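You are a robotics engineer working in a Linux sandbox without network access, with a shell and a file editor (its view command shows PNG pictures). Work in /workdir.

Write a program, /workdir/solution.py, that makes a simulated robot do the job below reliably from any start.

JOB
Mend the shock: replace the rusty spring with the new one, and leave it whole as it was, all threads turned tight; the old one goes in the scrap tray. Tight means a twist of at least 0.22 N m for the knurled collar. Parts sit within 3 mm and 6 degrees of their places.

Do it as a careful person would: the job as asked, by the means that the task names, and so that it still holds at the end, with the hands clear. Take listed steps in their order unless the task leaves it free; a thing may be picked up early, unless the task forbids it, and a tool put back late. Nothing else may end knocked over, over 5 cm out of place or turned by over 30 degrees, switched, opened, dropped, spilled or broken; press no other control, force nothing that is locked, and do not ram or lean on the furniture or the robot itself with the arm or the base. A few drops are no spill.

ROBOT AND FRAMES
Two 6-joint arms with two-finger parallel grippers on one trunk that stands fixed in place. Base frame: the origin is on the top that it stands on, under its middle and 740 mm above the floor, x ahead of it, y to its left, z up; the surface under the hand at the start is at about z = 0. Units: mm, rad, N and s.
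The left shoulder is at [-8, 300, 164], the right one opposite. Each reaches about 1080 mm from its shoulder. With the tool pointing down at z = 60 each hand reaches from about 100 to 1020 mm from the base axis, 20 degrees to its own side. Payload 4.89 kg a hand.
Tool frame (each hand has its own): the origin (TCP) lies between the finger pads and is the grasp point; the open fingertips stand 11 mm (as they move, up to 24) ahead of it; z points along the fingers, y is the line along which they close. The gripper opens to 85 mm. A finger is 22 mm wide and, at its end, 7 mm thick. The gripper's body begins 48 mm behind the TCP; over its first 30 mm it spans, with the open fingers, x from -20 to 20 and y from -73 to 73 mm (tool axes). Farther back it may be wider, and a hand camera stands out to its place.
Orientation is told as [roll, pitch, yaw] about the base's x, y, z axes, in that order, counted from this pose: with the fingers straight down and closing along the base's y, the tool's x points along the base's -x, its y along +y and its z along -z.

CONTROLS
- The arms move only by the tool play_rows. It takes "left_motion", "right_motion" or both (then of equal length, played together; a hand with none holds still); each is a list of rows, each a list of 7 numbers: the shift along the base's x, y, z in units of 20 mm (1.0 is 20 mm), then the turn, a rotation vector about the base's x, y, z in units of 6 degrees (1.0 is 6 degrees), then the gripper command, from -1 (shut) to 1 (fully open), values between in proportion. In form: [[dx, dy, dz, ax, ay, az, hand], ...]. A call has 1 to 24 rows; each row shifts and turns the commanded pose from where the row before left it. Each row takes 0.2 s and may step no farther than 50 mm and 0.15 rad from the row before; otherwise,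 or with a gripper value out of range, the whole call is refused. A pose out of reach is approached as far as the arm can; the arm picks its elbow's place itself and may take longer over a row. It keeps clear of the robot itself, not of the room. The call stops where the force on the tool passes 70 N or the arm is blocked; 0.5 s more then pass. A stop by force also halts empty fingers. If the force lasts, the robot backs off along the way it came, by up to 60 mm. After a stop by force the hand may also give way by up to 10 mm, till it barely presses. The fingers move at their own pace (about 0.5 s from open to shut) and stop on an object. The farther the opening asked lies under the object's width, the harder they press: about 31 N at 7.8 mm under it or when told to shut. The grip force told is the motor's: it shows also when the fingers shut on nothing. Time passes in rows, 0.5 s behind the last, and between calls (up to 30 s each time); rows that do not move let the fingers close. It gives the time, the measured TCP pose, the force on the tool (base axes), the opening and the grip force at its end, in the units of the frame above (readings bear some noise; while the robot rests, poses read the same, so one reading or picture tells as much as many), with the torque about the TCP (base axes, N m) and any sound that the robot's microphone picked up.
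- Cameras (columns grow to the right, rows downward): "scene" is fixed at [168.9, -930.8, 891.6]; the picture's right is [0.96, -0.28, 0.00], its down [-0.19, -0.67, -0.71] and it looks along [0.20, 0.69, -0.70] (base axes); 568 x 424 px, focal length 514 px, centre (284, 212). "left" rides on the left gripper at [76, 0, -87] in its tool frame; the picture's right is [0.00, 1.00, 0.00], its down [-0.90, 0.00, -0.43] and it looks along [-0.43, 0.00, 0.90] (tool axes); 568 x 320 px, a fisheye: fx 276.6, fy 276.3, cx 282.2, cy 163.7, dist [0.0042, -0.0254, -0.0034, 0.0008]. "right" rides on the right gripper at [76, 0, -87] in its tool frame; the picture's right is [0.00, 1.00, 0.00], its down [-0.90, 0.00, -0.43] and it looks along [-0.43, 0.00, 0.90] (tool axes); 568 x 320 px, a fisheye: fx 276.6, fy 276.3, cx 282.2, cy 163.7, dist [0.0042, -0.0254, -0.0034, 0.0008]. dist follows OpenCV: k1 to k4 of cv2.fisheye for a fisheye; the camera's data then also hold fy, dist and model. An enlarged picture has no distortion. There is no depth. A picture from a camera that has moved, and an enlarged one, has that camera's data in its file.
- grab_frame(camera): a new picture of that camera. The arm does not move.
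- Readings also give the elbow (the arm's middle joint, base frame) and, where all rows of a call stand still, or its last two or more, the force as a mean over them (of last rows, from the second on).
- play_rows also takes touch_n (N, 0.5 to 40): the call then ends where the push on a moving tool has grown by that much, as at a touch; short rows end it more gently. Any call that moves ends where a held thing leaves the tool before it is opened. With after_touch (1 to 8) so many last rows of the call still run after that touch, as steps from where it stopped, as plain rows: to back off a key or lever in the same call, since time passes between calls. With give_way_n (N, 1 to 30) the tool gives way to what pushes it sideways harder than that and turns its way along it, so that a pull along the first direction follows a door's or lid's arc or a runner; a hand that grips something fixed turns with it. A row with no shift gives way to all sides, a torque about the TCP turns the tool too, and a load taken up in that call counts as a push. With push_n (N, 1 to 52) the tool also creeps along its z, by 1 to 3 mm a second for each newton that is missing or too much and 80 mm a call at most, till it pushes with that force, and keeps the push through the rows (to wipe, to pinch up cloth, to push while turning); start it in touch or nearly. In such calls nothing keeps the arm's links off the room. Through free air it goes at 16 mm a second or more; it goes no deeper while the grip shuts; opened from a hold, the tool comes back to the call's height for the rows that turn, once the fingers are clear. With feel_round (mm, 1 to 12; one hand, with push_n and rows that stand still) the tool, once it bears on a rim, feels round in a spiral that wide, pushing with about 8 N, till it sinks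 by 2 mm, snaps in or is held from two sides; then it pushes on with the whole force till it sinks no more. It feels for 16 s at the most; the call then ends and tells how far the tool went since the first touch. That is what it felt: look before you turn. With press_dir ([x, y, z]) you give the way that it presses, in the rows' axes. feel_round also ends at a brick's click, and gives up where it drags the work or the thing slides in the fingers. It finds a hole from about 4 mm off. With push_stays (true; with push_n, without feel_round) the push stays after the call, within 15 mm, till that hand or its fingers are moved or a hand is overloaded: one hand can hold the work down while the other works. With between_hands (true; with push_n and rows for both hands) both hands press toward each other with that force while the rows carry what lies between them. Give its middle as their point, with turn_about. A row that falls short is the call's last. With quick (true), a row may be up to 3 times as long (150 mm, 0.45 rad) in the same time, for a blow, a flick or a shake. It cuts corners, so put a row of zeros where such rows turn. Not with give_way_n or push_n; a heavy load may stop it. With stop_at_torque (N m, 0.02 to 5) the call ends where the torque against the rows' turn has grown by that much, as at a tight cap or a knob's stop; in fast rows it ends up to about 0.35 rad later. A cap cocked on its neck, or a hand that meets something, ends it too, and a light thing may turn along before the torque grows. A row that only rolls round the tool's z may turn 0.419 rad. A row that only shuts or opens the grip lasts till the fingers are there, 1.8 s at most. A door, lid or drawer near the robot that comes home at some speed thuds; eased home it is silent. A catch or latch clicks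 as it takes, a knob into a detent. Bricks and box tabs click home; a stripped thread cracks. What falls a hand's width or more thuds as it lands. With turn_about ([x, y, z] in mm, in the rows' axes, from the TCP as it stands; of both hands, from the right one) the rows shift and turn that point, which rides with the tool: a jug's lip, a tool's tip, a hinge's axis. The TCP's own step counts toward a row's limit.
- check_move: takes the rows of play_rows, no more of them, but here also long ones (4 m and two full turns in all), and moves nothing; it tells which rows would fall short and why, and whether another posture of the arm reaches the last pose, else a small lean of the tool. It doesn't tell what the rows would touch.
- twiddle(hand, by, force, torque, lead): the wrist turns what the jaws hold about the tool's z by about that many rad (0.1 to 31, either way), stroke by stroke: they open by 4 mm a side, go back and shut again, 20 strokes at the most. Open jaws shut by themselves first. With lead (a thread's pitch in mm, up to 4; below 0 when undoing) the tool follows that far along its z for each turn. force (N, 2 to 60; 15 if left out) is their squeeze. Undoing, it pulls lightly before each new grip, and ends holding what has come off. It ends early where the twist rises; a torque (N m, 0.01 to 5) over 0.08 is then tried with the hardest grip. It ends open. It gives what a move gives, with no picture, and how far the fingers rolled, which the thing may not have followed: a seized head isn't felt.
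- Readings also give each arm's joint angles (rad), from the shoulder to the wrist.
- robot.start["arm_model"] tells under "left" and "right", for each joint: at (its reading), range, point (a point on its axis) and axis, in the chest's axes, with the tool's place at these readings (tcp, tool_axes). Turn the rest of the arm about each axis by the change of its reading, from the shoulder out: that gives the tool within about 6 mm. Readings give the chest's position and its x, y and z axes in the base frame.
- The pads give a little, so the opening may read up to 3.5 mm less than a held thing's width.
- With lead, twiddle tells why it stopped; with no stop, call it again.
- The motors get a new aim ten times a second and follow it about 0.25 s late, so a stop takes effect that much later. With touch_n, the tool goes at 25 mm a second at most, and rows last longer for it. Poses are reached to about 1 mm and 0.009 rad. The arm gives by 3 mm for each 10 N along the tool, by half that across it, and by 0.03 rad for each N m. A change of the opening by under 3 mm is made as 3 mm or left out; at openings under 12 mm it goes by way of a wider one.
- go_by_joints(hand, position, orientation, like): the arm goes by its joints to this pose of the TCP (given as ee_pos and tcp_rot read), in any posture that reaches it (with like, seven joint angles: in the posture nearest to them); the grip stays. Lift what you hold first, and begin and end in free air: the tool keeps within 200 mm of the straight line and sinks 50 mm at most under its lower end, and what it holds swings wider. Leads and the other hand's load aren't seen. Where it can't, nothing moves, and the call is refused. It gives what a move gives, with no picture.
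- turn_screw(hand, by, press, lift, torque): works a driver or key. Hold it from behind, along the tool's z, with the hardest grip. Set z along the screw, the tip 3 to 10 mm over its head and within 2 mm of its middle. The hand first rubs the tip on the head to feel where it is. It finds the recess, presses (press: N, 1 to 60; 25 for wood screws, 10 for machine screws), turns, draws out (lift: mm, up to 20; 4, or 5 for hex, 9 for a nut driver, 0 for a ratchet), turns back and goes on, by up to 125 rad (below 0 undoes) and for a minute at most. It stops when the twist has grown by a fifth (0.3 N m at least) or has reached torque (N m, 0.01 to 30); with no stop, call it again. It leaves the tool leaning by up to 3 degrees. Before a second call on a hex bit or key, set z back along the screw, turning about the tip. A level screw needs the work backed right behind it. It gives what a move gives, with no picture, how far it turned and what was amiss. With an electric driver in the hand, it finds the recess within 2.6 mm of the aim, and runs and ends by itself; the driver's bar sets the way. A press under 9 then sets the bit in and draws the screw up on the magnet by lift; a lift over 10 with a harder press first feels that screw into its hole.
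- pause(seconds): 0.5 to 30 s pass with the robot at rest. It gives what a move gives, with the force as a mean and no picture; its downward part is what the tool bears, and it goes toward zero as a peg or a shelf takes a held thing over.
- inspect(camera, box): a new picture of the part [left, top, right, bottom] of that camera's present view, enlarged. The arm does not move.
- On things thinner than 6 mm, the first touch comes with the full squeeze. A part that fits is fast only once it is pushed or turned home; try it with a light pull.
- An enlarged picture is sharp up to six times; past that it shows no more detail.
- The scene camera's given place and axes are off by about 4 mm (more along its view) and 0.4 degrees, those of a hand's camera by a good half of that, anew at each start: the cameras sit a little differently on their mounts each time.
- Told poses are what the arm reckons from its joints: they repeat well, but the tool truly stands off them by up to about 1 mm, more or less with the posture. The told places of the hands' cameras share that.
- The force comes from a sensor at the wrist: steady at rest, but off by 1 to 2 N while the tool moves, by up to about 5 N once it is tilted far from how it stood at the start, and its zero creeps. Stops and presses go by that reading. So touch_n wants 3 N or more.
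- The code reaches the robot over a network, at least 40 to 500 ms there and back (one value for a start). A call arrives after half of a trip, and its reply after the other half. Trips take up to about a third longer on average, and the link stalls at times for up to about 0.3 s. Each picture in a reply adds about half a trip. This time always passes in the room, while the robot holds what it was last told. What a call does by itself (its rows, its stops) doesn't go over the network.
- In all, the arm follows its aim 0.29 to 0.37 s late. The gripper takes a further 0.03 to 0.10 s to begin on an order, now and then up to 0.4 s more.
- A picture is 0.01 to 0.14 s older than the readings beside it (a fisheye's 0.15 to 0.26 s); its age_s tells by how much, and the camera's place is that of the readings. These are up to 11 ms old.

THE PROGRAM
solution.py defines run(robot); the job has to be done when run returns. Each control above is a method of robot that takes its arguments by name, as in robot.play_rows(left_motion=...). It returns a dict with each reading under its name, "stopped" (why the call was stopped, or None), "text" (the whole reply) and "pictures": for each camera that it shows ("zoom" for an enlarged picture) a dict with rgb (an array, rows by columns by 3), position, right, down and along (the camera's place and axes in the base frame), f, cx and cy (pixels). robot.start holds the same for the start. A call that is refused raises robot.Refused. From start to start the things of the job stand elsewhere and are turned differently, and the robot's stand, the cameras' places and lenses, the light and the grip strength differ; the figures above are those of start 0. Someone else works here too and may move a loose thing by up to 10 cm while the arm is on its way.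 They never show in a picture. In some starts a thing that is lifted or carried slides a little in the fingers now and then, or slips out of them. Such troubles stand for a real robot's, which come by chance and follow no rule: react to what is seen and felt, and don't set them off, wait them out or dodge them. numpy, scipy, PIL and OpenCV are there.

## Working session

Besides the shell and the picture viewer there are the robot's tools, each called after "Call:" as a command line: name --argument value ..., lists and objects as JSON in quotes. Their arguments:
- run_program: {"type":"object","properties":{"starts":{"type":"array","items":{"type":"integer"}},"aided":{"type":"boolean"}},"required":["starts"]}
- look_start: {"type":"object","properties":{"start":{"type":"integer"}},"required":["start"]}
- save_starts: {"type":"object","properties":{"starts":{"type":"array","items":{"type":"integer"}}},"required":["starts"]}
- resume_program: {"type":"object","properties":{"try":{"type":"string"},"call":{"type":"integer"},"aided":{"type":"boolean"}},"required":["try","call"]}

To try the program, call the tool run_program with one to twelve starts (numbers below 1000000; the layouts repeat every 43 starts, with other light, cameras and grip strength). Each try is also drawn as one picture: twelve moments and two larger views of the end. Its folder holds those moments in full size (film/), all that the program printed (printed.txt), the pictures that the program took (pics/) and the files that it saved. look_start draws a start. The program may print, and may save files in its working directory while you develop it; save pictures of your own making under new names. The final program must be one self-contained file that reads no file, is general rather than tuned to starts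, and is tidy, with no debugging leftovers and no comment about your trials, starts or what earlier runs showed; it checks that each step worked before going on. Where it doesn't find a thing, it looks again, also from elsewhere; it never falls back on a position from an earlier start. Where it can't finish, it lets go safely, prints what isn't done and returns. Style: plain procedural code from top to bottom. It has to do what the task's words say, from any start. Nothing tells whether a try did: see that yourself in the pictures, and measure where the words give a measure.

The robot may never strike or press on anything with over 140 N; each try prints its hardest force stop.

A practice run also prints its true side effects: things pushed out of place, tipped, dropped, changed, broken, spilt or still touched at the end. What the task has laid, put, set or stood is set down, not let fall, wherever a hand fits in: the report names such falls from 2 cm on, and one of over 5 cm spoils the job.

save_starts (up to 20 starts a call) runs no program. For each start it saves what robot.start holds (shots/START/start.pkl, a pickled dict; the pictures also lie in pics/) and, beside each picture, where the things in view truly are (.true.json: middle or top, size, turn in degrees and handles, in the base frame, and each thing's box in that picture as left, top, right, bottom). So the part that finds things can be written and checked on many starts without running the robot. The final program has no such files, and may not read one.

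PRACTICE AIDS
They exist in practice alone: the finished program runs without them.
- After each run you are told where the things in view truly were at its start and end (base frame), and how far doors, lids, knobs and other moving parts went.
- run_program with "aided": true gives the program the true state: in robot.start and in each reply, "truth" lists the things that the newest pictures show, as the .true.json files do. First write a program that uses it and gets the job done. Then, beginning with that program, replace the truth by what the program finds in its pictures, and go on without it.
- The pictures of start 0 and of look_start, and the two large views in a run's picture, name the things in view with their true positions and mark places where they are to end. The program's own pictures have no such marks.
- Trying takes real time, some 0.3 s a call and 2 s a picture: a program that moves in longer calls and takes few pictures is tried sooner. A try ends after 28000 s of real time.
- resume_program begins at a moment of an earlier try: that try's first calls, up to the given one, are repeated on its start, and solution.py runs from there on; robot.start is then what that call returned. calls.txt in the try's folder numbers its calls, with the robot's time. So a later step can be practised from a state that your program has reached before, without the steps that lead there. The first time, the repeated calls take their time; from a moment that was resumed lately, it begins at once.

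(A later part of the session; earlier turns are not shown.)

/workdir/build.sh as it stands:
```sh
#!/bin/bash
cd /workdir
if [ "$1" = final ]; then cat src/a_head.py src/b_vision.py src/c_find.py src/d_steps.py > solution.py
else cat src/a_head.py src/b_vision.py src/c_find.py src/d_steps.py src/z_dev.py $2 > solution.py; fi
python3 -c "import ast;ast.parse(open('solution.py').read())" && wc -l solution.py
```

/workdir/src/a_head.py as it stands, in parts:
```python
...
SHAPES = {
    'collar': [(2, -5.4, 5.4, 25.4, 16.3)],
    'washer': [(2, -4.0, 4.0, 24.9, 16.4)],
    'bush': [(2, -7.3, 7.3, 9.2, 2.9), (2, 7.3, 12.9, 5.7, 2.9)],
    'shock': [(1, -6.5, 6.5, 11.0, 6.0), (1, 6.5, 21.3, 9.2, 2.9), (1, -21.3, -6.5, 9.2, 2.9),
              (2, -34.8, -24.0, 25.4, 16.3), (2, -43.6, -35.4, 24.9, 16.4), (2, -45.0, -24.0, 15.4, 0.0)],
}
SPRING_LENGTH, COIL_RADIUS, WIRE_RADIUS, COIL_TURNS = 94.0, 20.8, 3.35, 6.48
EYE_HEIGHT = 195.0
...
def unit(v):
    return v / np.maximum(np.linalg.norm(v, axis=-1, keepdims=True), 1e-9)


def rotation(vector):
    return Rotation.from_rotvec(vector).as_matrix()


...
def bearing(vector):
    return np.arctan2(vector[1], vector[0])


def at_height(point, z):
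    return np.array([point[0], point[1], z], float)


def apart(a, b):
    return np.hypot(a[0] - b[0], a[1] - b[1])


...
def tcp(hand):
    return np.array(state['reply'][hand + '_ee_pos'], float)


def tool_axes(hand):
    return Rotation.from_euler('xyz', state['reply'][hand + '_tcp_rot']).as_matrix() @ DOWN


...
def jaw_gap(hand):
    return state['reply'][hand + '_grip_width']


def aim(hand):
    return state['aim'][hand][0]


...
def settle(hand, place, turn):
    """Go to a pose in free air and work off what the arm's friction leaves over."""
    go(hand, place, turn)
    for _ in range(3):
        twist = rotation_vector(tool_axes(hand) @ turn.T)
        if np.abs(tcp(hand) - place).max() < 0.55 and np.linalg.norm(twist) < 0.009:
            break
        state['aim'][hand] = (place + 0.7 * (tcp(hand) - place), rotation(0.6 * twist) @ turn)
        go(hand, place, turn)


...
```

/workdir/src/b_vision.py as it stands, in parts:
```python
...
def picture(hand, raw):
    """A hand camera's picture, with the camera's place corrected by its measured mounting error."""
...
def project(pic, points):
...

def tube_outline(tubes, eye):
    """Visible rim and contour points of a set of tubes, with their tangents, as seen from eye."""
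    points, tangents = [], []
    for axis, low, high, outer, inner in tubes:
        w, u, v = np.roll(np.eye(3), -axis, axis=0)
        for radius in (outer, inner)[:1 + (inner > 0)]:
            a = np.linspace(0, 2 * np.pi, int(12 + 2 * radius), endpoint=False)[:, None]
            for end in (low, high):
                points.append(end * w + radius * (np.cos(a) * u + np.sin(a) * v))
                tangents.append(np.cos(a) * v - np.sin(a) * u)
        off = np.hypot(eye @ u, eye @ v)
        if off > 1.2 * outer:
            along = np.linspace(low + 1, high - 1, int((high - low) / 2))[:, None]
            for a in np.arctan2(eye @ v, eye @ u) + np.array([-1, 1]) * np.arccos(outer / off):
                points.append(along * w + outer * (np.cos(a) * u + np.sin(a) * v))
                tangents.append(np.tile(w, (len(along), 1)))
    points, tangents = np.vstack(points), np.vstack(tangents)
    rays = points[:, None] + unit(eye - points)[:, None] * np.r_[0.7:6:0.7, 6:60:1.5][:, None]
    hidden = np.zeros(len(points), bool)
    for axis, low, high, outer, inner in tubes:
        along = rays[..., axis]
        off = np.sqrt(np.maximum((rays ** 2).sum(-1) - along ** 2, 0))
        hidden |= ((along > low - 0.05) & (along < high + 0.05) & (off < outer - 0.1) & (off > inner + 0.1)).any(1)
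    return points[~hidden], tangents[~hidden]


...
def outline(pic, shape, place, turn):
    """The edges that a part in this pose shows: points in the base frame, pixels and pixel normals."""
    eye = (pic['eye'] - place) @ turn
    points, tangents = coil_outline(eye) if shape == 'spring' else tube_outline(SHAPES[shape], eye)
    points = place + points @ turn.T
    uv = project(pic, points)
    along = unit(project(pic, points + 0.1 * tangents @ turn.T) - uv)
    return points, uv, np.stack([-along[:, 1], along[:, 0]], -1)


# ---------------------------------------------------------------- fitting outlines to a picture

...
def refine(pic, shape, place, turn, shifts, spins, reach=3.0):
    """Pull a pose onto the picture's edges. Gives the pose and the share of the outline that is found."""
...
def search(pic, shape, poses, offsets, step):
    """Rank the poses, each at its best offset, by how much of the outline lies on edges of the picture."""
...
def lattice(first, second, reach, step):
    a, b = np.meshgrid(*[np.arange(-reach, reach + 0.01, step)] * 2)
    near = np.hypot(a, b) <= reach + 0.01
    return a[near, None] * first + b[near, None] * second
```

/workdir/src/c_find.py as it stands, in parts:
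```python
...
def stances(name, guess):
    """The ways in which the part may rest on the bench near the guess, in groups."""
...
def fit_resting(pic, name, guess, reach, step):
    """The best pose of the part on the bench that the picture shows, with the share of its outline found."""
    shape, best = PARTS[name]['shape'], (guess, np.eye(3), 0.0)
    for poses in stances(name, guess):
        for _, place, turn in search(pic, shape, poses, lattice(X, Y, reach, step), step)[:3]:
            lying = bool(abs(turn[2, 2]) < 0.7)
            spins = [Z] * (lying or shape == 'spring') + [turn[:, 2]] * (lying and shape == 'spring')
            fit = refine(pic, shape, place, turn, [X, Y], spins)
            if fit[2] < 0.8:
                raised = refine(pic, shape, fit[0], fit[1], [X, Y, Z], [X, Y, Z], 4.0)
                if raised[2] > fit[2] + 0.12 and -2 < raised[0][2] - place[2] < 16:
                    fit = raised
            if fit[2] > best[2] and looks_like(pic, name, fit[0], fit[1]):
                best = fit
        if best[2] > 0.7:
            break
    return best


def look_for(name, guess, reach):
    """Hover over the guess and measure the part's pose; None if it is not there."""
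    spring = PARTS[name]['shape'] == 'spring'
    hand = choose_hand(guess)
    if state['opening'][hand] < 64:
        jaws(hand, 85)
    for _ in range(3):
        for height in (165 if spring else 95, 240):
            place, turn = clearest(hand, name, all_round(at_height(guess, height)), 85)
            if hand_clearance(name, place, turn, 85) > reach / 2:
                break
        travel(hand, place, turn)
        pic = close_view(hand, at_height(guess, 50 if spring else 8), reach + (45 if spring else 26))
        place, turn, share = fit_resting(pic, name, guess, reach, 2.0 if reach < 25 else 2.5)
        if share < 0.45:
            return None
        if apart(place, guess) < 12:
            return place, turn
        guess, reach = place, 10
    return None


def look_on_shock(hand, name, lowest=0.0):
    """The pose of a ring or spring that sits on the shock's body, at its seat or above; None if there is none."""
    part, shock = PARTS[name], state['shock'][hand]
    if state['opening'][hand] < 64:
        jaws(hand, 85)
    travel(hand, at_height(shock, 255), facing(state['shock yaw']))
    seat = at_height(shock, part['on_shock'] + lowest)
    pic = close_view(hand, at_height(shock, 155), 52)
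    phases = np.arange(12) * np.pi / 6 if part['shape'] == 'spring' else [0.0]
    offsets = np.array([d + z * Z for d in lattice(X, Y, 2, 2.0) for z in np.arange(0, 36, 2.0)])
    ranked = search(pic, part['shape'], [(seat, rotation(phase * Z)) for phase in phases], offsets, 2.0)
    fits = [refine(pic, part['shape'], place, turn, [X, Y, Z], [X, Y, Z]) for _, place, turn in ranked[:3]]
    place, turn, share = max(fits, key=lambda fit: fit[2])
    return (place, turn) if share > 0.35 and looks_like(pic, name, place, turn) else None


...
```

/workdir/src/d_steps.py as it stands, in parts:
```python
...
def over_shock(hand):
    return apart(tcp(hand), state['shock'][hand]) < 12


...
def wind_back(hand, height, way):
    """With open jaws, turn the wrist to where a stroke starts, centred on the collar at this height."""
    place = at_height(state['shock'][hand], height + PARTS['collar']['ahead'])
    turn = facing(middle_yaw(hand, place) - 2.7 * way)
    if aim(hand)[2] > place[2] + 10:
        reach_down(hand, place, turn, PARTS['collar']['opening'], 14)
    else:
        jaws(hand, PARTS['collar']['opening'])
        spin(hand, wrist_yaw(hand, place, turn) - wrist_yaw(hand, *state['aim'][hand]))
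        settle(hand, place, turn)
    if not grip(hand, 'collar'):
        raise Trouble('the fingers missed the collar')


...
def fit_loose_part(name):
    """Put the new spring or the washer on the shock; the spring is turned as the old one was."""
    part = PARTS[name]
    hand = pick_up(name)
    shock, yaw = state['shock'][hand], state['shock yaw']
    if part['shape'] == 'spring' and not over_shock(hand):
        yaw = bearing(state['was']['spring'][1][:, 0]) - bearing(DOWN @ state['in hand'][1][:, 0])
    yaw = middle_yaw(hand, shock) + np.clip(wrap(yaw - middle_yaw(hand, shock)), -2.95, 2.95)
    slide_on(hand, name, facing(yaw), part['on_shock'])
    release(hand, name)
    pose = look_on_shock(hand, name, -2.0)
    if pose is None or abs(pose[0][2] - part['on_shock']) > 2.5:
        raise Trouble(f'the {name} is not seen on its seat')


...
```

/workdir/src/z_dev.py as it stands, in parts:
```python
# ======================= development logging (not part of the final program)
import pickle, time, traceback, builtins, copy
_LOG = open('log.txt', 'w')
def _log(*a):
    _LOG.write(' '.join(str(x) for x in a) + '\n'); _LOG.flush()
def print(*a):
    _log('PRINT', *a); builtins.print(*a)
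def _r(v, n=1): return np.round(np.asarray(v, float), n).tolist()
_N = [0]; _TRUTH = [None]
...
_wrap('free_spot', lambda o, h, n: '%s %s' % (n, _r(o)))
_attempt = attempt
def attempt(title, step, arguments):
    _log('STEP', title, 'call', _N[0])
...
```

```bash
cd /workdir && cat vt.py; ls runs/018_start2; cat runs/018_start2/pics/386_zoom.json; ls runs/018_start2/* | head -30; du -sh runs; df -h /workdir | tail -1
```

```text
import numpy as np, cv2, json, glob
from PIL import Image
from scipy.spatial.transform import Rotation
X,Y,Z=np.eye(3)
def unit(v): return v/np.maximum(np.linalg.norm(v,axis=-1,keepdims=True),1e-9)
def rotation(v): return Rotation.from_rotvec(v).as_matrix()
state={'mount':{'left':np.zeros(3),'right':np.zeros(3)}}
SPRING_LENGTH=97; COIL_RADIUS=21; WIRE_RADIUS=3.5; COIL_TURNS=6.5; COIL_CLOSED=0.75; COIL_START=1; COIL_SHUT=7
SHAPES={'collar':[(2,-6,6,25,16)],'washer':[(2,-4.5,4.5,25,16.5)],'bush':[(2,-7.5,7.5,9.5,3),(2,7.5,13.5,6,3)]}
exec(open('src/b_vision.py').read())
def load(f):
    d=json.load(open(f.replace('.png','.json'))); d['rgb']=np.array(Image.open(f).convert('RGB')); return picture('left',d)
def draw(pic,shape,place,turn,im=None):
    im=pic['rgb'].astype(np.uint8).copy() if im is None else im
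    for u in outline(pic,shape,place,turn)[1]: cv2.circle(im,(int(u[0]*8),int(u[1]*8)),8,(0,255,0),-1,cv2.LINE_AA,3)
    return im
calls.txt
film
film.png
log.txt
pics
printed.txt
solution.py
{"position": [177.6, 8.8, 181.9], "right": [0.7057, 0.7085, 0.004], "down": [0.6378, -0.6378, 0.4317], "along": [0.3083, -0.3021, -0.902], "f": 1137.3, "cx": 289.3, "cy": 327.2, "age_s": 0.228}runs/018_start2/calls.txt
runs/018_start2/film.png
runs/018_start2/log.txt
runs/018_start2/printed.txt
runs/018_start2/solution.py

runs/018_start2/film:
00_0s.png
01_39s.png
02_64s.png
03_98s.png
04_122s.png
05_173s.png
06_220s.png
07_309s.png
08_382s.png
09_530s.png
10_622s.png
11_727s.png

runs/018_start2/pics:
000_left.json
000_left.png
000_right.json
000_right.png
000_scene.json
000_scene.png
006_left.json
006_left.png
007_right.json
128M	runs
/dev/vda        252G  1.6G   80G   2% /
```

```bash
cd /workdir && cp -r src src_v1 && python3 - <<'E'
import re
def sub(f, a, b, n=1):
    s=open(f).read(); assert s.count(a)>=1, (f,a); open(f,'w').write(s.replace(a,b,n))
A,B,C,D='src/a_head.py','src/b_vision.py','src/c_find.py','src/d_steps.py'
sub(A,"np.abs(tcp(hand) - place).max() < 0.55 and np.linalg.norm(twist) < 0.009","np.abs(tcp(hand) - place).max() < 0.8 and np.linalg.norm(twist) < 0.012")
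sub(A,"""              (2, -34.8, -24.0, 25.4, 16.3), (2, -43.6, -35.4, 24.9, 16.4), (2, -45.0, -24.0, 15.4, 0.0)],
""","""              (2, -34.8, -24.0, 25.4, 16.3), (2, -43.6, -35.4, 24.9, 16.4), (2, -45.0, -24.0, 15.4, 0.0)],
    'body': [(1, -6.5, 6.5, 11.0, 0.0), (2, -20.0, -10.0, 10.0, 0.0), (2, -140.0, -20.0, 15.0, 0.0)],
""")
sub(B,'''def tube_outline(tubes, eye):''','''def hidden_by(tubes, points, eye, depths):
    """Which points have one of the tubes in front of them, at one of these depths toward the eye."""
    rays = points[:, None] + unit(eye - points)[:, None] * depths[:, None]
    hidden = np.zeros(len(points), bool)
    for axis, low, high, outer, inner in tubes:
        along = rays[..., axis]
        off = np.sqrt(np.maximum((rays ** 2).sum(-1) - along ** 2, 0))
        hidden |= ((along > low - 0.05) & (along < high + 0.05) & (off < outer - 0.1) & (off > inner + 0.1)).any(1)
    return hidden


def tube_outline(tubes, eye):''')
sub(B,'''    rays = points[:, None] + unit(eye - points)[:, None] * np.r_[0.7:6:0.7, 6:60:1.5][:, None]
    hidden = np.zeros(len(points), bool)
    for axis, low, high, outer, inner in tubes:
        along = rays[..., axis]
        off = np.sqrt(np.maximum((rays ** 2).sum(-1) - along ** 2, 0))
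        hidden |= ((along > low - 0.05) & (along < high + 0.05) & (off < outer - 0.1) & (off > inner + 0.1)).any(1)
    return points[~hidden]''','''    hidden = hidden_by(tubes, points, eye, np.r_[0.7:6:0.7, 6:60:1.5])
    return points[~hidden]''')
sub(B,'''    points = place + points @ turn.T
    uv = project(pic, points)
''','''    points = place + points @ turn.T
    if 'shock' in pic:
        origin, axes = pic['shock']
        clear = ~hidden_by(SHAPES['body'], (points - origin) @ axes, (pic['eye'] - origin) @ axes, np.r_[3:120:4.0])
        points, tangents = points[clear], tangents[clear]
    uv = project(pic, points)
''')
sub(C,'''    pic = close_view(hand, at_height(shock, 155), 52)
''','''    pic = dict(close_view(hand, at_height(shock, 155), 52), shock=(shock, rotation(state['shock yaw'] * Z)))
''')
sub(C,"for _, place, turn in search(pic, shape, poses, lattice(X, Y, reach, step), step)[:3]:","for _, place, turn in search(pic, shape, poses, lattice(X, Y, reach, step), step)[:12 if shape == 'bush' else 3]:")
sub(D,"    if aim(hand)[2] > place[2] + 10:\n","    if not over_shock(hand) or aim(hand)[2] > place[2] + 10:\n")
sub(D,"abs(pose[0][2] - part['on_shock']) > 2.5:","abs(pose[0][2] - part['on_shock']) > 6:")
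Zf='src/z_dev.py'
sub(Zf,"_attempt = attempt\n",'''_close_view = close_view
def close_view(hand, target, half):
    pic = _close_view(hand, target, half)
    f = sys._getframe(1)
    loc = {k: v for k, v in f.f_locals.items() if isinstance(v, (str, int, float, np.ndarray))}
    rec = dict(caller=f.f_code.co_name, locals=loc, hand=hand, tcp=tcp(hand), axes=tool_axes(hand), truth=_TRUTH[0], gap=jaw_gap(hand),
               pic=dict(pic, rgb=cv2.imencode('.png', pic['rgb'].astype(np.uint8))[1]),
               state={k: copy.deepcopy(state.get(k)) for k in ('shock', 'shock yaw', 'in hand', 'held', 'lies', 'tray', 'foot', 'mount')})
    pickle.dump(rec, open('view_%04d.pkl' % _N[0], 'wb'))
    return pic
_go = go
def go(hand, place, turn=None, **k):
    if apart(aim(hand), place) > 30 and min(aim(hand)[2], place[2]) < 250: _log('!!! LOW MOVE', _r(aim(hand)), _r(place), ''.join(traceback.format_stack(limit=4)))
    return _go(hand, place, turn, **k)
_attempt = attempt
''')
sub(Zf,"import pickle, time,","import sys, pickle, time,")
E
cat > vt.py <<'E'
import pickle, glob, sys
exec(open('src/a_head.py').read()+open('src/b_vision.py').read()+open('src/c_find.py').read()+open('src/d_steps.py').read())
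import json
from PIL import Image
state['mount']={'left':np.zeros(3),'right':np.zeros(3)}
def load(f,hand='left'):
    d=json.load(open(f.replace('.png','.json'))); d['rgb']=np.array(Image.open(f).convert('RGB')); return picture(hand,d)
def rec(f):
    r=pickle.load(open(f,'rb')); r['pic']['rgb']=cv2.imdecode(r['pic']['rgb'],1).astype(np.float32); r['file']=f; return r
def draw(pic,shape,place,turn,im=None,col=(0,255,0)):
    im=pic['rgb'].astype(np.uint8).copy() if im is None else im
    for u in outline(pic,shape,place,turn)[1]: cv2.circle(im,(int(u[0]*8),int(u[1]*8)),8,col,-1,cv2.LINE_AA,3)
    return im
def sheet(ims,out='/tmp/m.png',cols=4,w=400,labels=None):
    T=[]
    for i,im in enumerate(ims):
        t=cv2.resize(np.ascontiguousarray(np.asarray(im).astype(np.uint8)[::-1,::-1]),(w,w),interpolation=cv2.INTER_AREA)
        if labels: cv2.putText(t,labels[i],(2,12),0,0.42,(0,255,0),1,cv2.LINE_AA)
        T.append(t)
    while len(T)%cols: T.append(np.zeros_like(T[0]))
    Image.fromarray(np.vstack([np.hstack(T[i:i+cols]) for i in range(0,len(T),cols)])).save(out)
E
cat > /tmp/t.py <<'E'
exec(open('vt.py').read())
state['mount']['left']=np.array([-1.42,1.7,1.95])
pic=load('runs/018_start2/pics/386_zoom.png')
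g=np.array([232,-44,9.3])
R=search(pic,'bush',stances('first bush',g)[0],lattice(X,Y,20,2.0),2.0)
for s,p,t in R: 
    f=refine(pic,'bush',p,t,[X,Y],[Z]); print(round(s,3),p,round(np.degrees(bearing(t[:,2]))),'->',f[0].round(1),round(np.degrees(bearing(f[1][:,2]))),round(f[2],2))
E
python3 /tmp/t.py; ./build.sh
```

```text
0.398 [232.  -42.    9.3] -45 -> [231.9 -42.7   9.3] -46 0.83
0.393 [232.  -48.    9.3] -150 -> [232.4 -48.5   9.3] -146 0.34
0.387 [234.  -48.    9.3] -135 -> [233.7 -48.4   9.3] -140 0.35
0.362 [232.  -48.    9.3] -165 -> [231.3 -47.9   9.3] -154 0.29
0.362 [232.  -44.    9.3] 30 -> [230.9 -45.4   9.3] 39 0.38
0.35 [232.  -42.    9.3] 135 -> [232.  -42.8   9.3] 133 0.5
0.349 [234.  -48.    9.3] 45 -> [232.2 -48.8   9.3] 35 0.37
0.342 [232.  -46.    9.3] -120 -> [230.8 -45.4   9.3] -141 0.32
0.337 [228.  -50.    9.3] 60 -> [226.6 -49.6   9.3] 54 0.31
0.336 [228.  -48.    9.3] 15 -> [227.7 -45.5   9.3] 9 0.31
0.332 [230.  -44.    9.3] 120 -> [232.  -42.8   9.3] 133 0.49
0.329 [234.  -40.    9.3] 150 -> [232.1 -42.8   9.3] 134 0.5
0.324 [228.  -48.    9.3] 0 -> [228.3 -48.8   9.3] -3 0.22
0.323 [230.  -44.    9.3] -60 -> [231.9 -42.7   9.3] -47 0.82
0.314 [230.  -46.    9.3] -30 -> [229.6 -45.9   9.3] -31 0.28
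0.309 [234.  -44.    9.3] -105 -> [234.7 -43.7   9.3] -104 0.2
0.309 [234.  -54.    9.3] 75 -> [232.5 -54.1   9.3] 68 0.27
0.288 [228.  -46.    9.3] -15 -> [228.2 -47.4   9.3] -15 0.19
0.28 [232.  -50.    9.3] 180 -> [232.5 -49.5   9.3] 178 0.19
0.272 [234.  -40.    9.3] -75 -> [234.2 -40.8   9.3] -68 0.3
0.268 [232.  -46.    9.3] 105 -> [232.8 -45.5   9.3] 108 0.3
0.261 [234.  -38.    9.3] 165 -> [234.9 -39.5   9.3] 154 0.24
0.258 [238.  -40.    9.3] -90 -> [238.1 -40.2   9.3] -91 0.21
0.24 [240.  -44.    9.3] 90 -> [239.3 -43.5   9.3] 95 0.17
1338 solution.py
```

```bash
cd /workdir && python3 - <<'E'
def sub(f, a, b, n=1):
    s=open(f).read(); assert s.count(a)>=1, (f,a); open(f,'w').write(s.replace(a,b,n))
sub('src/c_find.py',"fit_resting(pic, name, guess, reach, 2.0 if reach < 25 else 2.5)","fit_resting(pic, name, guess, reach, 2.5 if spring else 1.25)")
E
./build.sh
```

```text
1338 solution.py
```

Call:
run_program --starts '[0,1,4,6,8,11,16,21,22,26,27,37]' --aided true

```text
start 0: the program ran to its end; ended at 623 s after 365 calls; force stops 0; side effects: none; picture: runs/019_start0/film.png
truly, at the start (base frame, mm): new spring middle [249.0, -208.0, 48.0], turned 82.0 degrees; nylon washer middle [350.0, -150.0, 155.0], turned -90.0 degrees; knurled collar middle [350.0, -150.0, 166.0], turned -90.0 degrees; eye bush middle [350.0, -139.0, 195.0], turned 90.0 degrees; eye bush middle [350.0, -161.0, 195.0], turned 90.0 degrees; rusty spring middle [350.0, -150.0, 104.0], turned -90.0 degrees; shock scrap top [430.0, 130.0, 4.0], turned -90.0 degrees; leaflet middle [684.0, -441.0, 133.0], turned -86.0 degrees; scrap tray middle [430.0, 130.0, 18.0], turned -90.0 degrees
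truly, at the end (base frame, mm): new spring middle [349.0, -150.0, 104.0], turned 64.0 degrees; nylon washer middle [350.0, -151.0, 155.0], turned -91.0 degrees; knurled collar middle [350.0, -150.0, 166.0], turned -171.0 degrees; eye bush middle [350.0, -139.0, 195.0], turned 0.0 degrees; eye bush middle [350.0, -161.0, 195.0], turned 180.0 degrees; rusty spring middle [432.0, 129.0, 52.0], turned -105.0 degrees; shock scrap top [430.0, 130.0, 4.0], turned -90.0 degrees
Trying to pull out the first bush: the first bush slipped out of the fingers.
The shock is mended.

start 1: the program crashed; ended at 242 s after 137 calls; force stops 0; side effects: shock collar is still touched; picture: runs/019_start1/film.png
truly, at the start (base frame, mm): new spring middle [270.0, -98.0, 48.0], turned 18.0 degrees; nylon washer middle [350.0, -150.0, 155.0], turned -90.0 degrees; knurled collar middle [350.0, -150.0, 166.0], turned -90.0 degrees; eye bush middle [350.0, -139.0, 195.0], turned 90.0 degrees; eye bush middle [350.0, -161.0, 195.0], turned 90.0 degrees; rusty spring middle [350.0, -150.0, 104.0], turned -90.0 degrees; shock scrap top [430.0, 130.0, 4.0], turned -90.0 degrees; scrap tray middle [430.0, 130.0, 18.0], turned -90.0 degrees
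truly, at the end (base frame, mm): new spring middle [270.0, -98.0, 48.0], turned 18.0 degrees; nylon washer middle [350.0, -150.0, 156.0], turned -90.0 degrees; knurled collar middle [182.0, -206.0, 237.0], turned 41.0 degrees; eye bush middle [472.0, -56.0, 10.0], turned 60.0 degrees; eye bush middle [279.0, 53.0, 10.0], turned -135.0 degrees; rusty spring middle [350.0, -150.0, 104.0], turned -90.0 degrees; shock scrap top [430.0, 130.0, 4.0], turned -90.0 degrees
Trying to unscrew the collar: the left hand fell short of its aim.
While making safe: the left hand fell short of its aim.
While making safe: the left hand fell short of its aim.
While making safe: the left hand fell short of its aim.
Traceback (most recent call last):
  File "solution.py", line 1336, in run
    try: _run(_Proxy(robot))
         ~~~~^^^^^^^^^^^^^^^
  File "solution.py", line 1252, in run
    if not attempt(title, step, arguments):
           ~~~~~~~^^^^^^^^^^^^^^^^^^^^^^^^
  File "solution.py", line 1332, in attempt
    return _attempt(title, step, arguments)
  File "solution.py", line 1241, in attempt
    step(*arguments)
    ~~~~^^^^^^^^^^^^
  File "solution.py", line 1008, in unscrew_collar
    lay_aside('collar')
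    ~~~~~~~~~^^^^^^^^^^
  File "solution.py", line 1041, in lay_aside
    if not still_fitted(name) and not on_shock(find(name)[0]):
                                               ~~~~^^^^^^
  File "solution.py", line 765, in find
    elif part['shape'] != 'bush' and apart(state['last seen'][name], state['shock']['left']) < 40:
                                           ~~~~~~~~~~~~~~~~~~^^^^^^
KeyError: 'collar'

start 4: the program ran to its end; ended at 721 s after 417 calls; force stops 0; side effects: none; picture: runs/019_start4/film.png
truly, at the start (base frame, mm): new spring middle [305.0, -290.0, 48.0], turned 93.0 degrees; nylon washer middle [350.0, -50.0, 155.0], turned -90.0 degrees; knurled collar middle [350.0, -50.0, 166.0], turned -90.0 degrees; eye bush middle [350.0, -39.0, 195.0], turned 90.0 degrees; eye bush middle [350.0, -61.0, 195.0], turned 90.0 degrees; rusty spring middle [350.0, -50.0, 104.0], turned -90.0 degrees; shock scrap top [430.0, 230.0, 4.0], turned -90.0 degrees
truly, at the end (base frame, mm): new spring middle [350.0, -50.0, 104.0], turned 153.0 degrees; nylon washer middle [350.0, -50.0, 155.0], turned -98.0 degrees; knurled collar middle [350.0, -50.0, 166.0], turned -153.0 degrees; eye bush middle [350.0, -39.0, 195.0], turned 0.0 degrees; eye bush middle [350.0, -61.0, 195.0], turned 0.0 degrees; rusty spring middle [431.0, 230.0, 52.0], turned -36.0 degrees; shock scrap top [430.0, 230.0, 4.0], turned -90.0 degrees
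Trying to put the rusty spring in the scrap tray: the rusty spring slipped out of the fingers.
Trying to fit the new spring: the new spring slipped out of the fingers.
The shock is mended.

start 6: the program crashed; ended at 335 s after 165 calls; force stops 0; side effects: shock seat is still touched; picture: runs/019_start6/film.png
truly, at the start (base frame, mm): new spring middle [270.0, 112.0, 48.0], turned 41.0 degrees; nylon washer middle [350.0, 150.0, 155.0], turned -90.0 degrees; knurled collar middle [350.0, 150.0, 166.0], turned -90.0 degrees; eye bush middle [350.0, 161.0, 195.0], turned 90.0 degrees; eye bush middle [350.0, 139.0, 195.0], turned 90.0 degrees; rusty spring middle [350.0, 150.0, 104.0], turned -90.0 degrees; shock scrap top [430.0, 430.0, 4.0], turned -90.0 degrees; leaflet middle [641.0, -83.0, 133.0], turned -74.0 degrees
truly, at the end (base frame, mm): new spring middle [270.0, 112.0, 48.0], turned 41.0 degrees; nylon washer middle [327.0, -30.0, 10.0], turned -120.0 degrees; knurled collar middle [312.0, 296.0, 6.0], turned 79.0 degrees; eye bush middle [487.0, 218.0, 10.0], turned 75.0 degrees; eye bush middle [412.0, 13.0, 10.0], turned -105.0 degrees; rusty spring middle [350.0, 150.0, 104.0], turned -90.0 degrees; shock scrap top [430.0, 430.0, 4.0], turned -90.0 degrees; leaflet middle [641.0, -83.0, 133.0], turned -74.0 degrees
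Trying to lift off the washer: the left hand was stopped: stopped in row 9 (left hand): the arm was blocked (forearm on something outside); the commanded pose is now the measured one.
While making safe: the left hand was stopped: stopped in row 9 (left hand): the arm was blocked (forearm on something outside); the commanded pose is now the measured one.
While making safe: the left hand was stopped: stopped in row 9 (left hand): the arm was blocked (forearm on something outside); the commanded pose is now the measured one.
While making safe: the left hand was stopped: stopped in row 8 (left hand): the arm was blocked (forearm on something outside); the commanded pose is now the measured one.
Traceback (most recent call last):
  File "solution.py", line 1336, in run
    try: _run(_Proxy(robot))
         ~~~~^^^^^^^^^^^^^^^
  File "solution.py", line 1252, in run
    if not attempt(title, step, arguments):
           ~~~~~~~^^^^^^^^^^^^^^^^^^^^^^^^
  File "solution.py", line 1332, in attempt
    return _attempt(title, step, arguments)
  File "solution.py", line 1241, in attempt
    step(*arguments)
    ~~~~^^^^^^^^^^^^
  File "solution.py", line 1041, in lay_aside
    if not still_fitted(name) and not on_shock(find(name)[0]):
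                                               ~~~~^^^^^^
  File "solution.py", line 765, in find
    elif part['shape'] != 'bush' and apart(state['last seen'][name], state['shock']['left']) < 40:
                                           ~~~~~~~~~~~~~~~~~~^^^^^^
KeyError: 'washer'

start 8: the program crashed; ended at 90 s after 63 calls; force stops 0; side effects: shock bush is still touched; picture: runs/019_start8/film.png
truly, at the start (base frame, mm): new spring middle [438.0, -147.0, 48.0], turned -139.0 degrees; nylon washer middle [350.0, -150.0, 155.0], turned -90.0 degrees; knurled collar middle [350.0, -150.0, 166.0], turned -90.0 degrees; eye bush middle [350.0, -139.0, 195.0], turned 90.0 degrees; eye bush middle [350.0, -161.0, 195.0], turned 90.0 degrees; rusty spring middle [350.0, -150.0, 104.0], turned -90.0 degrees; shock scrap top [430.0, 130.0, 4.0], turned -90.0 degrees; scrap tray middle [430.0, 130.0, 18.0], turned -90.0 degrees; leaflet middle [731.0, -289.0, 133.0], turned -97.0 degrees
truly, at the end (base frame, mm): new spring middle [438.0, -147.0, 48.0], turned -139.0 degrees; nylon washer middle [350.0, -150.0, 155.0], turned -90.0 degrees; knurled collar middle [350.0, -150.0, 166.0], turned -90.0 degrees; eye bush middle [208.0, -198.0, 162.0], turned 40.0 degrees; eye bush middle [350.0, -161.0, 195.0], turned 90.0 degrees; rusty spring middle [350.0, -150.0, 104.0], turned -90.0 degrees; shock scrap top [430.0, 130.0, 4.0], turned -90.0 degrees; scrap tray middle [430.0, 130.0, 18.0], turned -90.0 degrees
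Trying to pull out the first bush: the left hand fell short of its aim.
While making safe: the left hand fell short of its aim.
While making safe: the left hand fell short of its aim.
While making safe: the left hand fell short of its aim.
Traceback (most recent call last):
  File "solution.py", line 1336, in run
    try: _run(_Proxy(robot))
         ~~~~^^^^^^^^^^^^^^^
  File "solution.py", line 1252, in run
    if not attempt(title, step, arguments):
           ~~~~~~~^^^^^^^^^^^^^^^^^^^^^^^^
  File "solution.py", line 1332, in attempt
    return _attempt(title, step, arguments)
  File "solution.py", line 1241, in attempt
    step(*arguments)
    ~~~~^^^^^^^^^^^^
  File "solution.py", line 965, in pull_bush
    find(name)
    ~~~~^^^^^^
  File "solution.py", line 772, in find
    pose = next(filter(None, (look_for(name, guess, 15) for guess in sweep_guesses(name))), None)
  File "solution.py", line 772, in <genexpr>
    pose = next(filter(None, (look_for(name, guess, 15) for guess in sweep_guesses(name))), None)
                                                                     ~~~~~~~~~~~~~^^^^^^
  File "solution.py", line 743, in sweep_guesses
    start = state['last seen'][name]
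            ~~~~~~~~~~~~~~~~~~^^^^^^
KeyError: 'first bush'

start 11: the program ran to its end; ended at 629 s after 372 calls; force stops 0; side effects: none; picture: runs/019_start11/film.png
truly, at the start (base frame, mm): new spring middle [195.0, 125.0, 48.0], turned -81.0 degrees; nylon washer middle [350.0, 150.0, 155.0], turned -90.0 degrees; knurled collar middle [350.0, 150.0, 166.0], turned -90.0 degrees; eye bush middle [350.0, 161.0, 195.0], turned 90.0 degrees; eye bush middle [350.0, 139.0, 195.0], turned 90.0 degrees; rusty spring middle [350.0, 150.0, 104.0], turned -90.0 degrees; shock scrap top [430.0, 430.0, 4.0], turned -90.0 degrees; scrap tray middle [430.0, 430.0, 18.0], turned -90.0 degrees; leaflet middle [695.0, -67.0, 133.0], turned -72.0 degrees
truly, at the end (base frame, mm): new spring middle [349.0, 150.0, 104.0], turned -118.0 degrees; nylon washer middle [350.0, 150.0, 155.0], turned -88.0 degrees; knurled collar middle [350.0, 150.0, 166.0], turned -56.0 degrees; eye bush middle [350.0, 161.0, 195.0], turned 0.0 degrees; eye bush middle [350.0, 139.0, 195.0], turned 0.0 degrees; rusty spring middle [428.0, 431.0, 52.0], turned -76.0 degrees; shock scrap top [430.0, 430.0, 4.0], turned -90.0 degrees
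The shock is mended.

start 16: the program ran to its end; ended at 689 s after 351 calls; force stops 0; side effects: none; picture: runs/019_start16/film.png
truly, at the start (base frame, mm): new spring middle [257.0, -161.0, 48.0], turned 70.0 degrees; nylon washer middle [350.0, -150.0, 155.0], turned -90.0 degrees; knurled collar middle [350.0, -150.0, 166.0], turned -90.0 degrees; eye bush middle [350.0, -139.0, 195.0], turned 90.0 degrees; eye bush middle [350.0, -161.0, 195.0], turned 90.0 degrees; rusty spring middle [350.0, -150.0, 104.0], turned -90.0 degrees; shock scrap top [430.0, 130.0, 4.0], turned -90.0 degrees; leaflet middle [657.0, -313.0, 133.0], turned -108.0 degrees; scrap tray middle [430.0, 130.0, 18.0], turned -90.0 degrees
truly, at the end (base frame, mm): new spring middle [350.0, -151.0, 104.0], turned 58.0 degrees; nylon washer middle [350.0, -151.0, 155.0], turned -90.0 degrees; knurled collar middle [350.0, -150.0, 166.0], turned -177.0 degrees; eye bush middle [350.0, -139.0, 195.0], turned 0.0 degrees; eye bush middle [350.0, -161.0, 195.0], turned 180.0 degrees; rusty spring middle [431.0, 128.0, 52.0], turned -105.0 degrees; shock scrap top [430.0, 130.0, 4.0], turned -90.0 degrees
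The shock is mended.

start 21: the program crashed; ended at 107 s after 79 calls; force stops 0; side effects: shock bush is still touched; picture: runs/019_start21/film.png
truly, at the start (base frame, mm): new spring middle [359.0, -64.0, 48.0], turned 94.0 degrees; nylon washer middle [350.0, -150.0, 155.0], turned -90.0 degrees; knurled collar middle [350.0, -150.0, 166.0], turned -90.0 degrees; eye bush middle [350.0, -139.0, 195.0], turned 90.0 degrees; eye bush middle [350.0, -161.0, 195.0], turned 90.0 degrees; rusty spring middle [350.0, -150.0, 104.0], turned -90.0 degrees; shock scrap top [430.0, 130.0, 4.0], turned -90.0 degrees; leaflet middle [620.0, -391.0, 133.0], turned -85.0 degrees; scrap tray middle [430.0, 130.0, 18.0], turned -90.0 degrees
truly, at the end (base frame, mm): new spring middle [359.0, -64.0, 48.0], turned 94.0 degrees; nylon washer middle [350.0, -150.0, 155.0], turned -90.0 degrees; knurled collar middle [350.0, -150.0, 166.0], turned -90.0 degrees; eye bush middle [208.0, -108.0, 10.0], turned -150.0 degrees; eye bush middle [209.0, -203.0, 167.0], turned -141.0 degrees; rusty spring middle [350.0, -150.0, 104.0], turned -90.0 degrees; shock scrap top [430.0, 130.0, 4.0], turned -90.0 degrees; scrap tray middle [430.0, 130.0, 18.0], turned -90.0 degrees
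Trying to pull out the second bush: the left hand fell short of its aim.
While making safe: the left hand fell short of its aim.
While making safe: the left hand fell short of its aim.
While making safe: the left hand fell short of its aim.
Traceback (most recent call last):
  File "solution.py", line 1336, in run
    try: _run(_Proxy(robot))
         ~~~~^^^^^^^^^^^^^^^
  File "solution.py", line 1252, in run
    if not attempt(title, step, arguments):
           ~~~~~~~^^^^^^^^^^^^^^^^^^^^^^^^
  File "solution.py", line 1332, in attempt
    return _attempt(title, step, arguments)
  File "solution.py", line 1241, in attempt
    step(*arguments)
    ~~~~^^^^^^^^^^^^
  File "solution.py", line 965, in pull_bush
    find(name)
    ~~~~^^^^^^
  File "solution.py", line 772, in find
    pose = next(filter(None, (look_for(name, guess, 15) for guess in sweep_guesses(name))), None)
  File "solution.py", line 772, in <genexpr>
    pose = next(filter(None, (look_for(name, guess, 15) for guess in sweep_guesses(name))), None)
                                                                     ~~~~~~~~~~~~~^^^^^^
  File "solution.py", line 743, in sweep_guesses
    start = state['last seen'][name]
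            ~~~~~~~~~~~~~~~~~~^^^^^^
KeyError: 'second bush'

start 22: the program ran to its end; ended at 87 s after 56 calls; force stops 0; side effects: none; picture: runs/019_start22/film.png
truly, at the start (base frame, mm): new spring middle [238.0, -382.0, 48.0], turned 147.0 degrees; nylon washer middle [350.0, -150.0, 155.0], turned -90.0 degrees; knurled collar middle [350.0, -150.0, 166.0], turned -90.0 degrees; eye bush middle [350.0, -139.0, 195.0], turned 90.0 degrees; eye bush middle [350.0, -161.0, 195.0], turned 90.0 degrees; rusty spring middle [350.0, -150.0, 104.0], turned -90.0 degrees; shock scrap top [430.0, 130.0, 4.0], turned -90.0 degrees; scrap tray middle [430.0, 130.0, 18.0], turned -90.0 degrees
truly, at the end (base frame, mm): new spring middle [238.0, -382.0, 48.0], turned 147.0 degrees; nylon washer middle [350.0, -150.0, 155.0], turned -90.0 degrees; knurled collar middle [350.0, -150.0, 166.0], turned -90.0 degrees; eye bush middle [350.0, -139.0, 195.0], turned 90.0 degrees; eye bush middle [350.0, -161.0, 195.0], turned 90.0 degrees; rusty spring middle [350.0, -150.0, 104.0], turned -90.0 degrees; shock scrap top [430.0, 130.0, 4.0], turned -90.0 degrees
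Trying to find the new spring: the right hand fell short of its aim.
Trying to find the new spring: the right hand fell short of its aim.
Trying to find the new spring: the right hand fell short of its aim.
Trying to find the new spring: the right hand fell short of its aim.
Trying to find the new spring: the right hand fell short of its aim.
Not done: find the new spring; pull out the first bush; pull out the second bush; unscrew the collar; lift off the washer; put the rusty spring in the scrap tray; fit the new spring; fit the washer; screw the collar tight; push in the first bush; push in the second bush; squeeze the bushes home.

start 26: the program crashed; ended at 309 s after 164 calls; force stops 0; side effects: shock seat is still touched; picture: runs/019_start26/film.png
truly, at the start (base frame, mm): new spring middle [395.0, 282.0, 48.0], turned -175.0 degrees; nylon washer middle [350.0, 150.0, 155.0], turned -90.0 degrees; knurled collar middle [350.0, 150.0, 166.0], turned -90.0 degrees; eye bush middle [350.0, 161.0, 195.0], turned 90.0 degrees; eye bush middle [350.0, 139.0, 195.0], turned 90.0 degrees; rusty spring middle [350.0, 150.0, 104.0], turned -90.0 degrees; shock scrap top [430.0, 430.0, 4.0], turned -90.0 degrees; scrap tray middle [430.0, 430.0, 18.0], turned -90.0 degrees
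truly, at the end (base frame, mm): new spring middle [395.0, 282.0, 48.0], turned -175.0 degrees; nylon washer middle [334.0, -2.0, 13.0], turned -136.0 degrees; knurled collar middle [202.0, 149.0, 6.0], turned 49.0 degrees; eye bush middle [503.0, 152.0, 10.0], turned 30.0 degrees; eye bush middle [447.0, 32.0, 10.0], turned -105.0 degrees; rusty spring middle [350.0, 149.0, 104.0], turned -90.0 degrees; shock scrap top [430.0, 430.0, 4.0], turned -90.0 degrees; leaflet middle [669.0, -104.0, 133.0], turned -86.0 degrees; scrap tray middle [430.0, 430.0, 18.0], turned -90.0 degrees
Trying to lift off the washer: the left hand was stopped: stopped in row 6 (left hand): the arm was blocked (forearm on something outside); the commanded pose is now the measured one.
While making safe: the left hand was stopped: stopped in row 6 (left hand): the arm was blocked (forearm on something outside); the commanded pose is now the measured one.
While making safe: the left hand was stopped: stopped in row 6 (left hand): the arm was blocked (forearm on something outside); the commanded pose is now the measured one.
While making safe: the left hand was stopped: stopped in row 6 (left hand): the arm was blocked (forearm on something outside); the commanded pose is now the measured one.
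Traceback (most recent call last):
  File "solution.py", line 1336, in run
    try: _run(_Proxy(robot))
         ~~~~^^^^^^^^^^^^^^^
  File "solution.py", line 1252, in run
    if not attempt(title, step, arguments):
           ~~~~~~~^^^^^^^^^^^^^^^^^^^^^^^^
  File "solution.py", line 1332, in attempt
    return _attempt(title, step, arguments)
  File "solution.py", line 1241, in attempt
    step(*arguments)
    ~~~~^^^^^^^^^^^^
  File "solution.py", line 1041, in lay_aside
    if not still_fitted(name) and not on_shock(find(name)[0]):
                                               ~~~~^^^^^^
  File "solution.py", line 765, in find
    elif part['shape'] != 'bush' and apart(state['last seen'][name], state['shock']['left']) < 40:
                                           ~~~~~~~~~~~~~~~~~~^^^^^^
KeyError: 'washer'

start 27: the program ran to its end; ended at 106 s after 71 calls; force stops 0; side effects: shock spring is still touched; picture: runs/019_start27/film.png
truly, at the start (base frame, mm): new spring middle [197.0, -306.0, 48.0], turned 166.0 degrees; nylon washer middle [200.0, -100.0, 155.0], turned -90.0 degrees; knurled collar middle [200.0, -100.0, 166.0], turned -90.0 degrees; eye bush middle [200.0, -89.0, 195.0], turned 90.0 degrees; eye bush middle [200.0, -111.0, 195.0], turned 90.0 degrees; rusty spring middle [200.0, -100.0, 104.0], turned -90.0 degrees; shock scrap top [280.0, 180.0, 4.0], turned -90.0 degrees; leaflet middle [507.0, -251.0, 133.0], turned -80.0 degrees
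truly, at the end (base frame, mm): new spring middle [201.0, -307.0, 47.0], turned 167.0 degrees; nylon washer middle [200.0, -100.0, 155.0], turned -90.0 degrees; knurled collar middle [200.0, -100.0, 166.0], turned -90.0 degrees; eye bush middle [200.0, -89.0, 195.0], turned 90.0 degrees; eye bush middle [200.0, -111.0, 195.0], turned 90.0 degrees; rusty spring middle [200.0, -100.0, 104.0], turned -90.0 degrees; shock scrap top [280.0, 180.0, 4.0], turned -90.0 degrees
Trying to find the new spring: the right hand fell short of its aim.
Trying to find the new spring: the right hand fell short of its aim.
Trying to find the new spring: the right hand fell short of its aim.
Trying to find the new spring: the right hand fell short of its aim.
Trying to find the new spring: the right hand fell short of its aim.
Not done: find the new spring; pull out the first bush; pull out the second bush; unscrew the collar; lift off the washer; put the rusty spring in the scrap tray; fit the new spring; fit the washer; screw the collar tight; push in the first bush; push in the second bush; squeeze the bushes home.
Trying to take the hands clear: the right hand was stopped: stopped in row 8 (right hand): the arm was blocked (upper arm on something outside); the commanded pose is now the measured one.
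Trying to take the hands clear: the right hand was stopped: stopped in row 3 (right hand): the arm was blocked (upper arm on something outside); the commanded pose is now the measured one.
Trying to take the hands clear: the right hand was stopped: stopped in row 3 (right hand): the arm was blocked (upper arm on something outside); the commanded pose is now the measured one.
Trying to take the hands clear: the right hand was stopped: stopped in row 3 (right hand): the arm was blocked (upper arm on something outside); the commanded pose is now the measured one.
Trying to take the hands clear: the right hand was stopped: stopped in row 3 (right hand): the arm was blocked (upper arm on something outside); the commanded pose is now the measured one.

start 37: the program crashed; ended at 94 s after 62 calls; force stops 0; side effects: shock bush is still touched; picture: runs/019_start37/film.png
truly, at the start (base frame, mm): new spring middle [368.0, -14.0, 48.0], turned 25.0 degrees; nylon washer middle [350.0, -150.0, 155.0], turned -90.0 degrees; knurled collar middle [350.0, -150.0, 166.0], turned -90.0 degrees; eye bush middle [350.0, -139.0, 195.0], turned 90.0 degrees; eye bush middle [350.0, -161.0, 195.0], turned 90.0 degrees; rusty spring middle [350.0, -150.0, 104.0], turned -90.0 degrees; shock scrap top [430.0, 130.0, 4.0], turned -90.0 degrees; leaflet middle [628.0, -400.0, 133.0], turned -74.0 degrees; scrap tray middle [430.0, 130.0, 18.0], turned -90.0 degrees
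truly, at the end (base frame, mm): new spring middle [368.0, -14.0, 48.0], turned 25.0 degrees; nylon washer middle [350.0, -150.0, 155.0], turned -90.0 degrees; knurled collar middle [350.0, -150.0, 166.0], turned -90.0 degrees; eye bush middle [210.0, -202.0, 165.0], turned 12.0 degrees; eye bush middle [350.0, -161.0, 195.0], turned 90.0 degrees; rusty spring middle [350.0, -150.0, 104.0], turned -90.0 degrees; shock scrap top [430.0, 130.0, 4.0], turned -90.0 degrees; scrap tray middle [430.0, 130.0, 18.0], turned -90.0 degrees
Trying to pull out the first bush: the left hand fell short of its aim.
While making safe: the left hand fell short of its aim.
While making safe: the left hand fell short of its aim.
While making safe: the left hand fell short of its aim.
Traceback (most recent call last):
  File "solution.py", line 1336, in run
    try: _run(_Proxy(robot))
         ~~~~^^^^^^^^^^^^^^^
  File "solution.py", line 1252, in run
    if not attempt(title, step, arguments):
           ~~~~~~~^^^^^^^^^^^^^^^^^^^^^^^^
  File "solution.py", line 1332, in attempt
    return _attempt(title, step, arguments)
  File "solution.py", line 1241, in attempt
    step(*arguments)
    ~~~~^^^^^^^^^^^^
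  File "solution.py", line 965, in pull_bush
    find(name)
    ~~~~^^^^^^
  File "solution.py", line 772, in find
    pose = next(filter(None, (look_for(name, guess, 15) for guess in sweep_guesses(name))), None)
  File "solution.py", line 772, in <genexpr>
    pose = next(filter(None, (look_for(name, guess, 15) for guess in sweep_guesses(name))), None)
                                                                     ~~~~~~~~~~~~~^^^^^^
  File "solution.py", line 743, in sweep_guesses
    start = state['last seen'][name]
            ~~~~~~~~~~~~~~~~~~^^^^^^
KeyError: 'first bush'
```

```bash
cd /workdir; for r in 019_start1 019_start6 019_start8 019_start22 019_start27 019_start26; do echo == $r; grep -m1 -B4 -A1 'PRINT' runs/$r/log.txt | cut -c1-420; done; grep -h '!!!' runs/019*/log.txt | head
```

```text
== 019_start1
* check_hold collar inhand [-0.2, -0.0, 18.3] ax [0.01, 0.005, -1.0] ph -76 world [349.1, -149.1, 237.3] [0.87] true [([349.0, -149.0, 237.0], -149.0, 0)] cpu 0.0
* free_spot collar [172.0, -208.0, 0.0] cpu 0.0
  #130 235.0 l [181.3, -205.7, 255.8] [0.005, -0.002, -1.142] F [0.5, 0.3, -0.6] Tz -0.02 w 48.7 33.8 left hand out of reach, approached as far as the arm can: row 23 (row 23: the arm would meet the other arm; short by 8.0 mm and 0.14 rad)
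  #131 236.0 l [181.4, -205.7, 255.8] [0.005, -0.002, -1.142] F [0.4, 0.5, -0.9] Tz -0.02 w 48.7 33.7 left hand out of reach, approached as far as the arm can: row 1 (row 1: the arm would meet the other arm; short by 35.0 mm and 0.0 rad)
PRINT Trying to unscrew the collar: the left hand fell short of its aim.
* free_spot collar [172.0, -208.0, 0.0] cpu 0.0
== 019_start6
  #150 302.1 l [322.6, -28.1, 255.1] [0.005, -0.002, -0.524] F [0.4, 0.3, 0.2] Tz 0.0 w 50.0 29.0 
  #151 304.4 l [322.9, -27.6, 47.1] [0.005, -0.002, -0.524] F [0.5, 0.1, 0.7] Tz 0.01 w 50.0 28.1 
  #152 307.2 l [323.1, -27.7, 30.0] [0.005, -0.002, -0.524] F [0.5, -0.2, 0.5] Tz 0.01 w 50.0 28.7 
  #153 310.7 l [323.6, -34.7, 40.1] [0.0, -0.012, -0.525] F [0.6, -0.1, 0.5] Tz -0.01 w 50.0 29.1 the left forearm leant on something, up to 82 N | hardest press of base, trunk or arm so far: 81 N | stopped in row 9 (left hand): the arm was blocked (forearm on something outside); the commanded pose is now the measured one
PRINT Trying to lift off the washer: the left hand was stopped: stopped in row 9 (left hand): the arm was blocked (forearm on something outside); the commanded pose is now the measured one.
* free_spot washer [324.0, -28.0, 0.0] cpu 0.0
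== 019_start8
* check_hold first bush inhand [-7.3, -0.0, 18.6] ax [-1.0, -0.001, -0.015] ph -157 world [350.0, -115.3, 235.7] [0.88] true [([349.0, -119.0, 237.0], 75.0, 90), ([350.0, -161.0, 195.0], 90.0, 90)] cpu 0.1
* free_spot first bush [208.0, -196.0, 0.0] cpu 0.0
  #56 82.2 l [203.5, -189.0, 254.1] [0.004, -0.004, -1.044] F [0.9, 0.0, 0.1] Tz 0.01 w 18.9 34.6 
  #57 83.6 l [203.9, -189.4, 180.3] [0.002, -0.004, -1.045] F [0.6, -0.3, 0.6] Tz 0.02 w 18.9 35.1 left hand out of reach, approached as far as the arm can: row 3 (row 3: the arm would meet the other arm; short by 29.0 mm and 0.0 rad)
PRINT Trying to pull out the first bush: the left hand fell short of its aim.
* free_spot first bush [208.0, -196.0, 0.0] cpu 0.0
== 019_start22
* colour_guesses new spring [[236.0, -392.0, 0.0], [240.0, -332.0, 0.0], [232.0, -452.0, 0.0], [712.0, -256.0, 0.0]] cpu 0.2
  #43 62.4 l [352.4, -150.6, 449.5] [0.002, -0.002, 1.468] F [-0.2, -0.1, -0.4] Tz -0.01 w 85.2 0.1 
  #44 66.3 l [329.7, 419.1, 449.1] [-0.005, 0.295, 0.004] F [0.4, -0.4, 0.3] Tz 0.01 w 85.2 0.1 
  #45 70.4 r [256.4, -396.7, 296.0] [0.003, 0.063, -1.853] F [-0.3, 0.0, -0.1] Tz 0.04 w 85.2 0.0 right hand out of reach, approached as far as the arm can: row 16 (row 16: the arm would meet the robot's body; short by 12.0 mm and 0.122 rad)
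PRINT Trying to find the new spring: the right hand fell short of its aim.
  #46 71.5 r [256.4, -396.6, 296.1] [0.003, 0.063, -1.853] F [-0.2, 0.1, 0.0] Tz 0.04 w 85.2 0.0 
== 019_start27
  #44 65.0 l [200.4, -99.6, 450.9] [-0.002, -0.002, 1.302] F [0.1, 0.5, 0.2] Tz -0.01 w 85.3 0.2 
  #45 68.7 l [329.0, 418.9, 450.4] [-0.007, 0.297, -0.002] F [-0.3, 0.6, -1.6] Tz 0.06 w 85.3 0.2 
  #46 72.9 r [194.6, -305.5, 254.5] [0.0, 0.0, -1.834] F [0.4, -0.1, 0.2] Tz 0.0 w 85.3 0.1 
  #47 74.0 r [195.4, -305.9, 230.9] [0.0, 0.0, -1.834] F [0.0, 0.2, 0.5] Tz -0.01 w 85.3 0.1 right hand out of reach, approached as far as the arm can: row 1 (row 1: the arm would meet the robot's body; short by 6.0 mm and 0.0 rad)
PRINT Trying to find the new spring: the right hand fell short of its aim.
  #48 75.4 r [194.9, -305.7, 255.3] [0.0, 0.0, -1.834] F [-0.3, -0.1, -0.3] Tz -0.02 w 85.3 0.1 
== 019_start26
  #149 281.6 l [332.2, 0.3, 255.3] [0.0, -0.002, -0.785] F [0.2, 0.8, -0.2] Tz 0.02 w 50.0 38.6 
  #150 283.7 l [332.0, 0.2, 46.8] [0.002, -0.002, -0.787] F [-0.4, -1.6, -0.9] Tz 0.04 w 50.0 38.3 
  #151 286.4 l [333.0, -0.6, 31.1] [0.002, -0.005, -0.786] F [0.2, -0.4, -0.6] Tz 0.03 w 50.0 39.6 the left forearm leant on something, up to 22 N
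  #152 288.2 l [334.5, -2.1, 32.0] [0.002, -0.016, -0.785] F [0.3, -0.5, -0.5] Tz 0.03 w 50.0 38.7 the left forearm leant on something, up to 81 N | hardest press of base, trunk or arm so far: 80 N | stopped in row 6 (left hand): the arm was blocked (forearm on something outside); the commanded pose is now the measured one
PRINT Trying to lift off the washer: the left hand was stopped: stopped in row 6 (left hand): the arm was blocked (forearm on something outside); the commanded pose is now the measured one.
* free_spot washer [332.0, 0.0, 0.0] cpu 0.0
```

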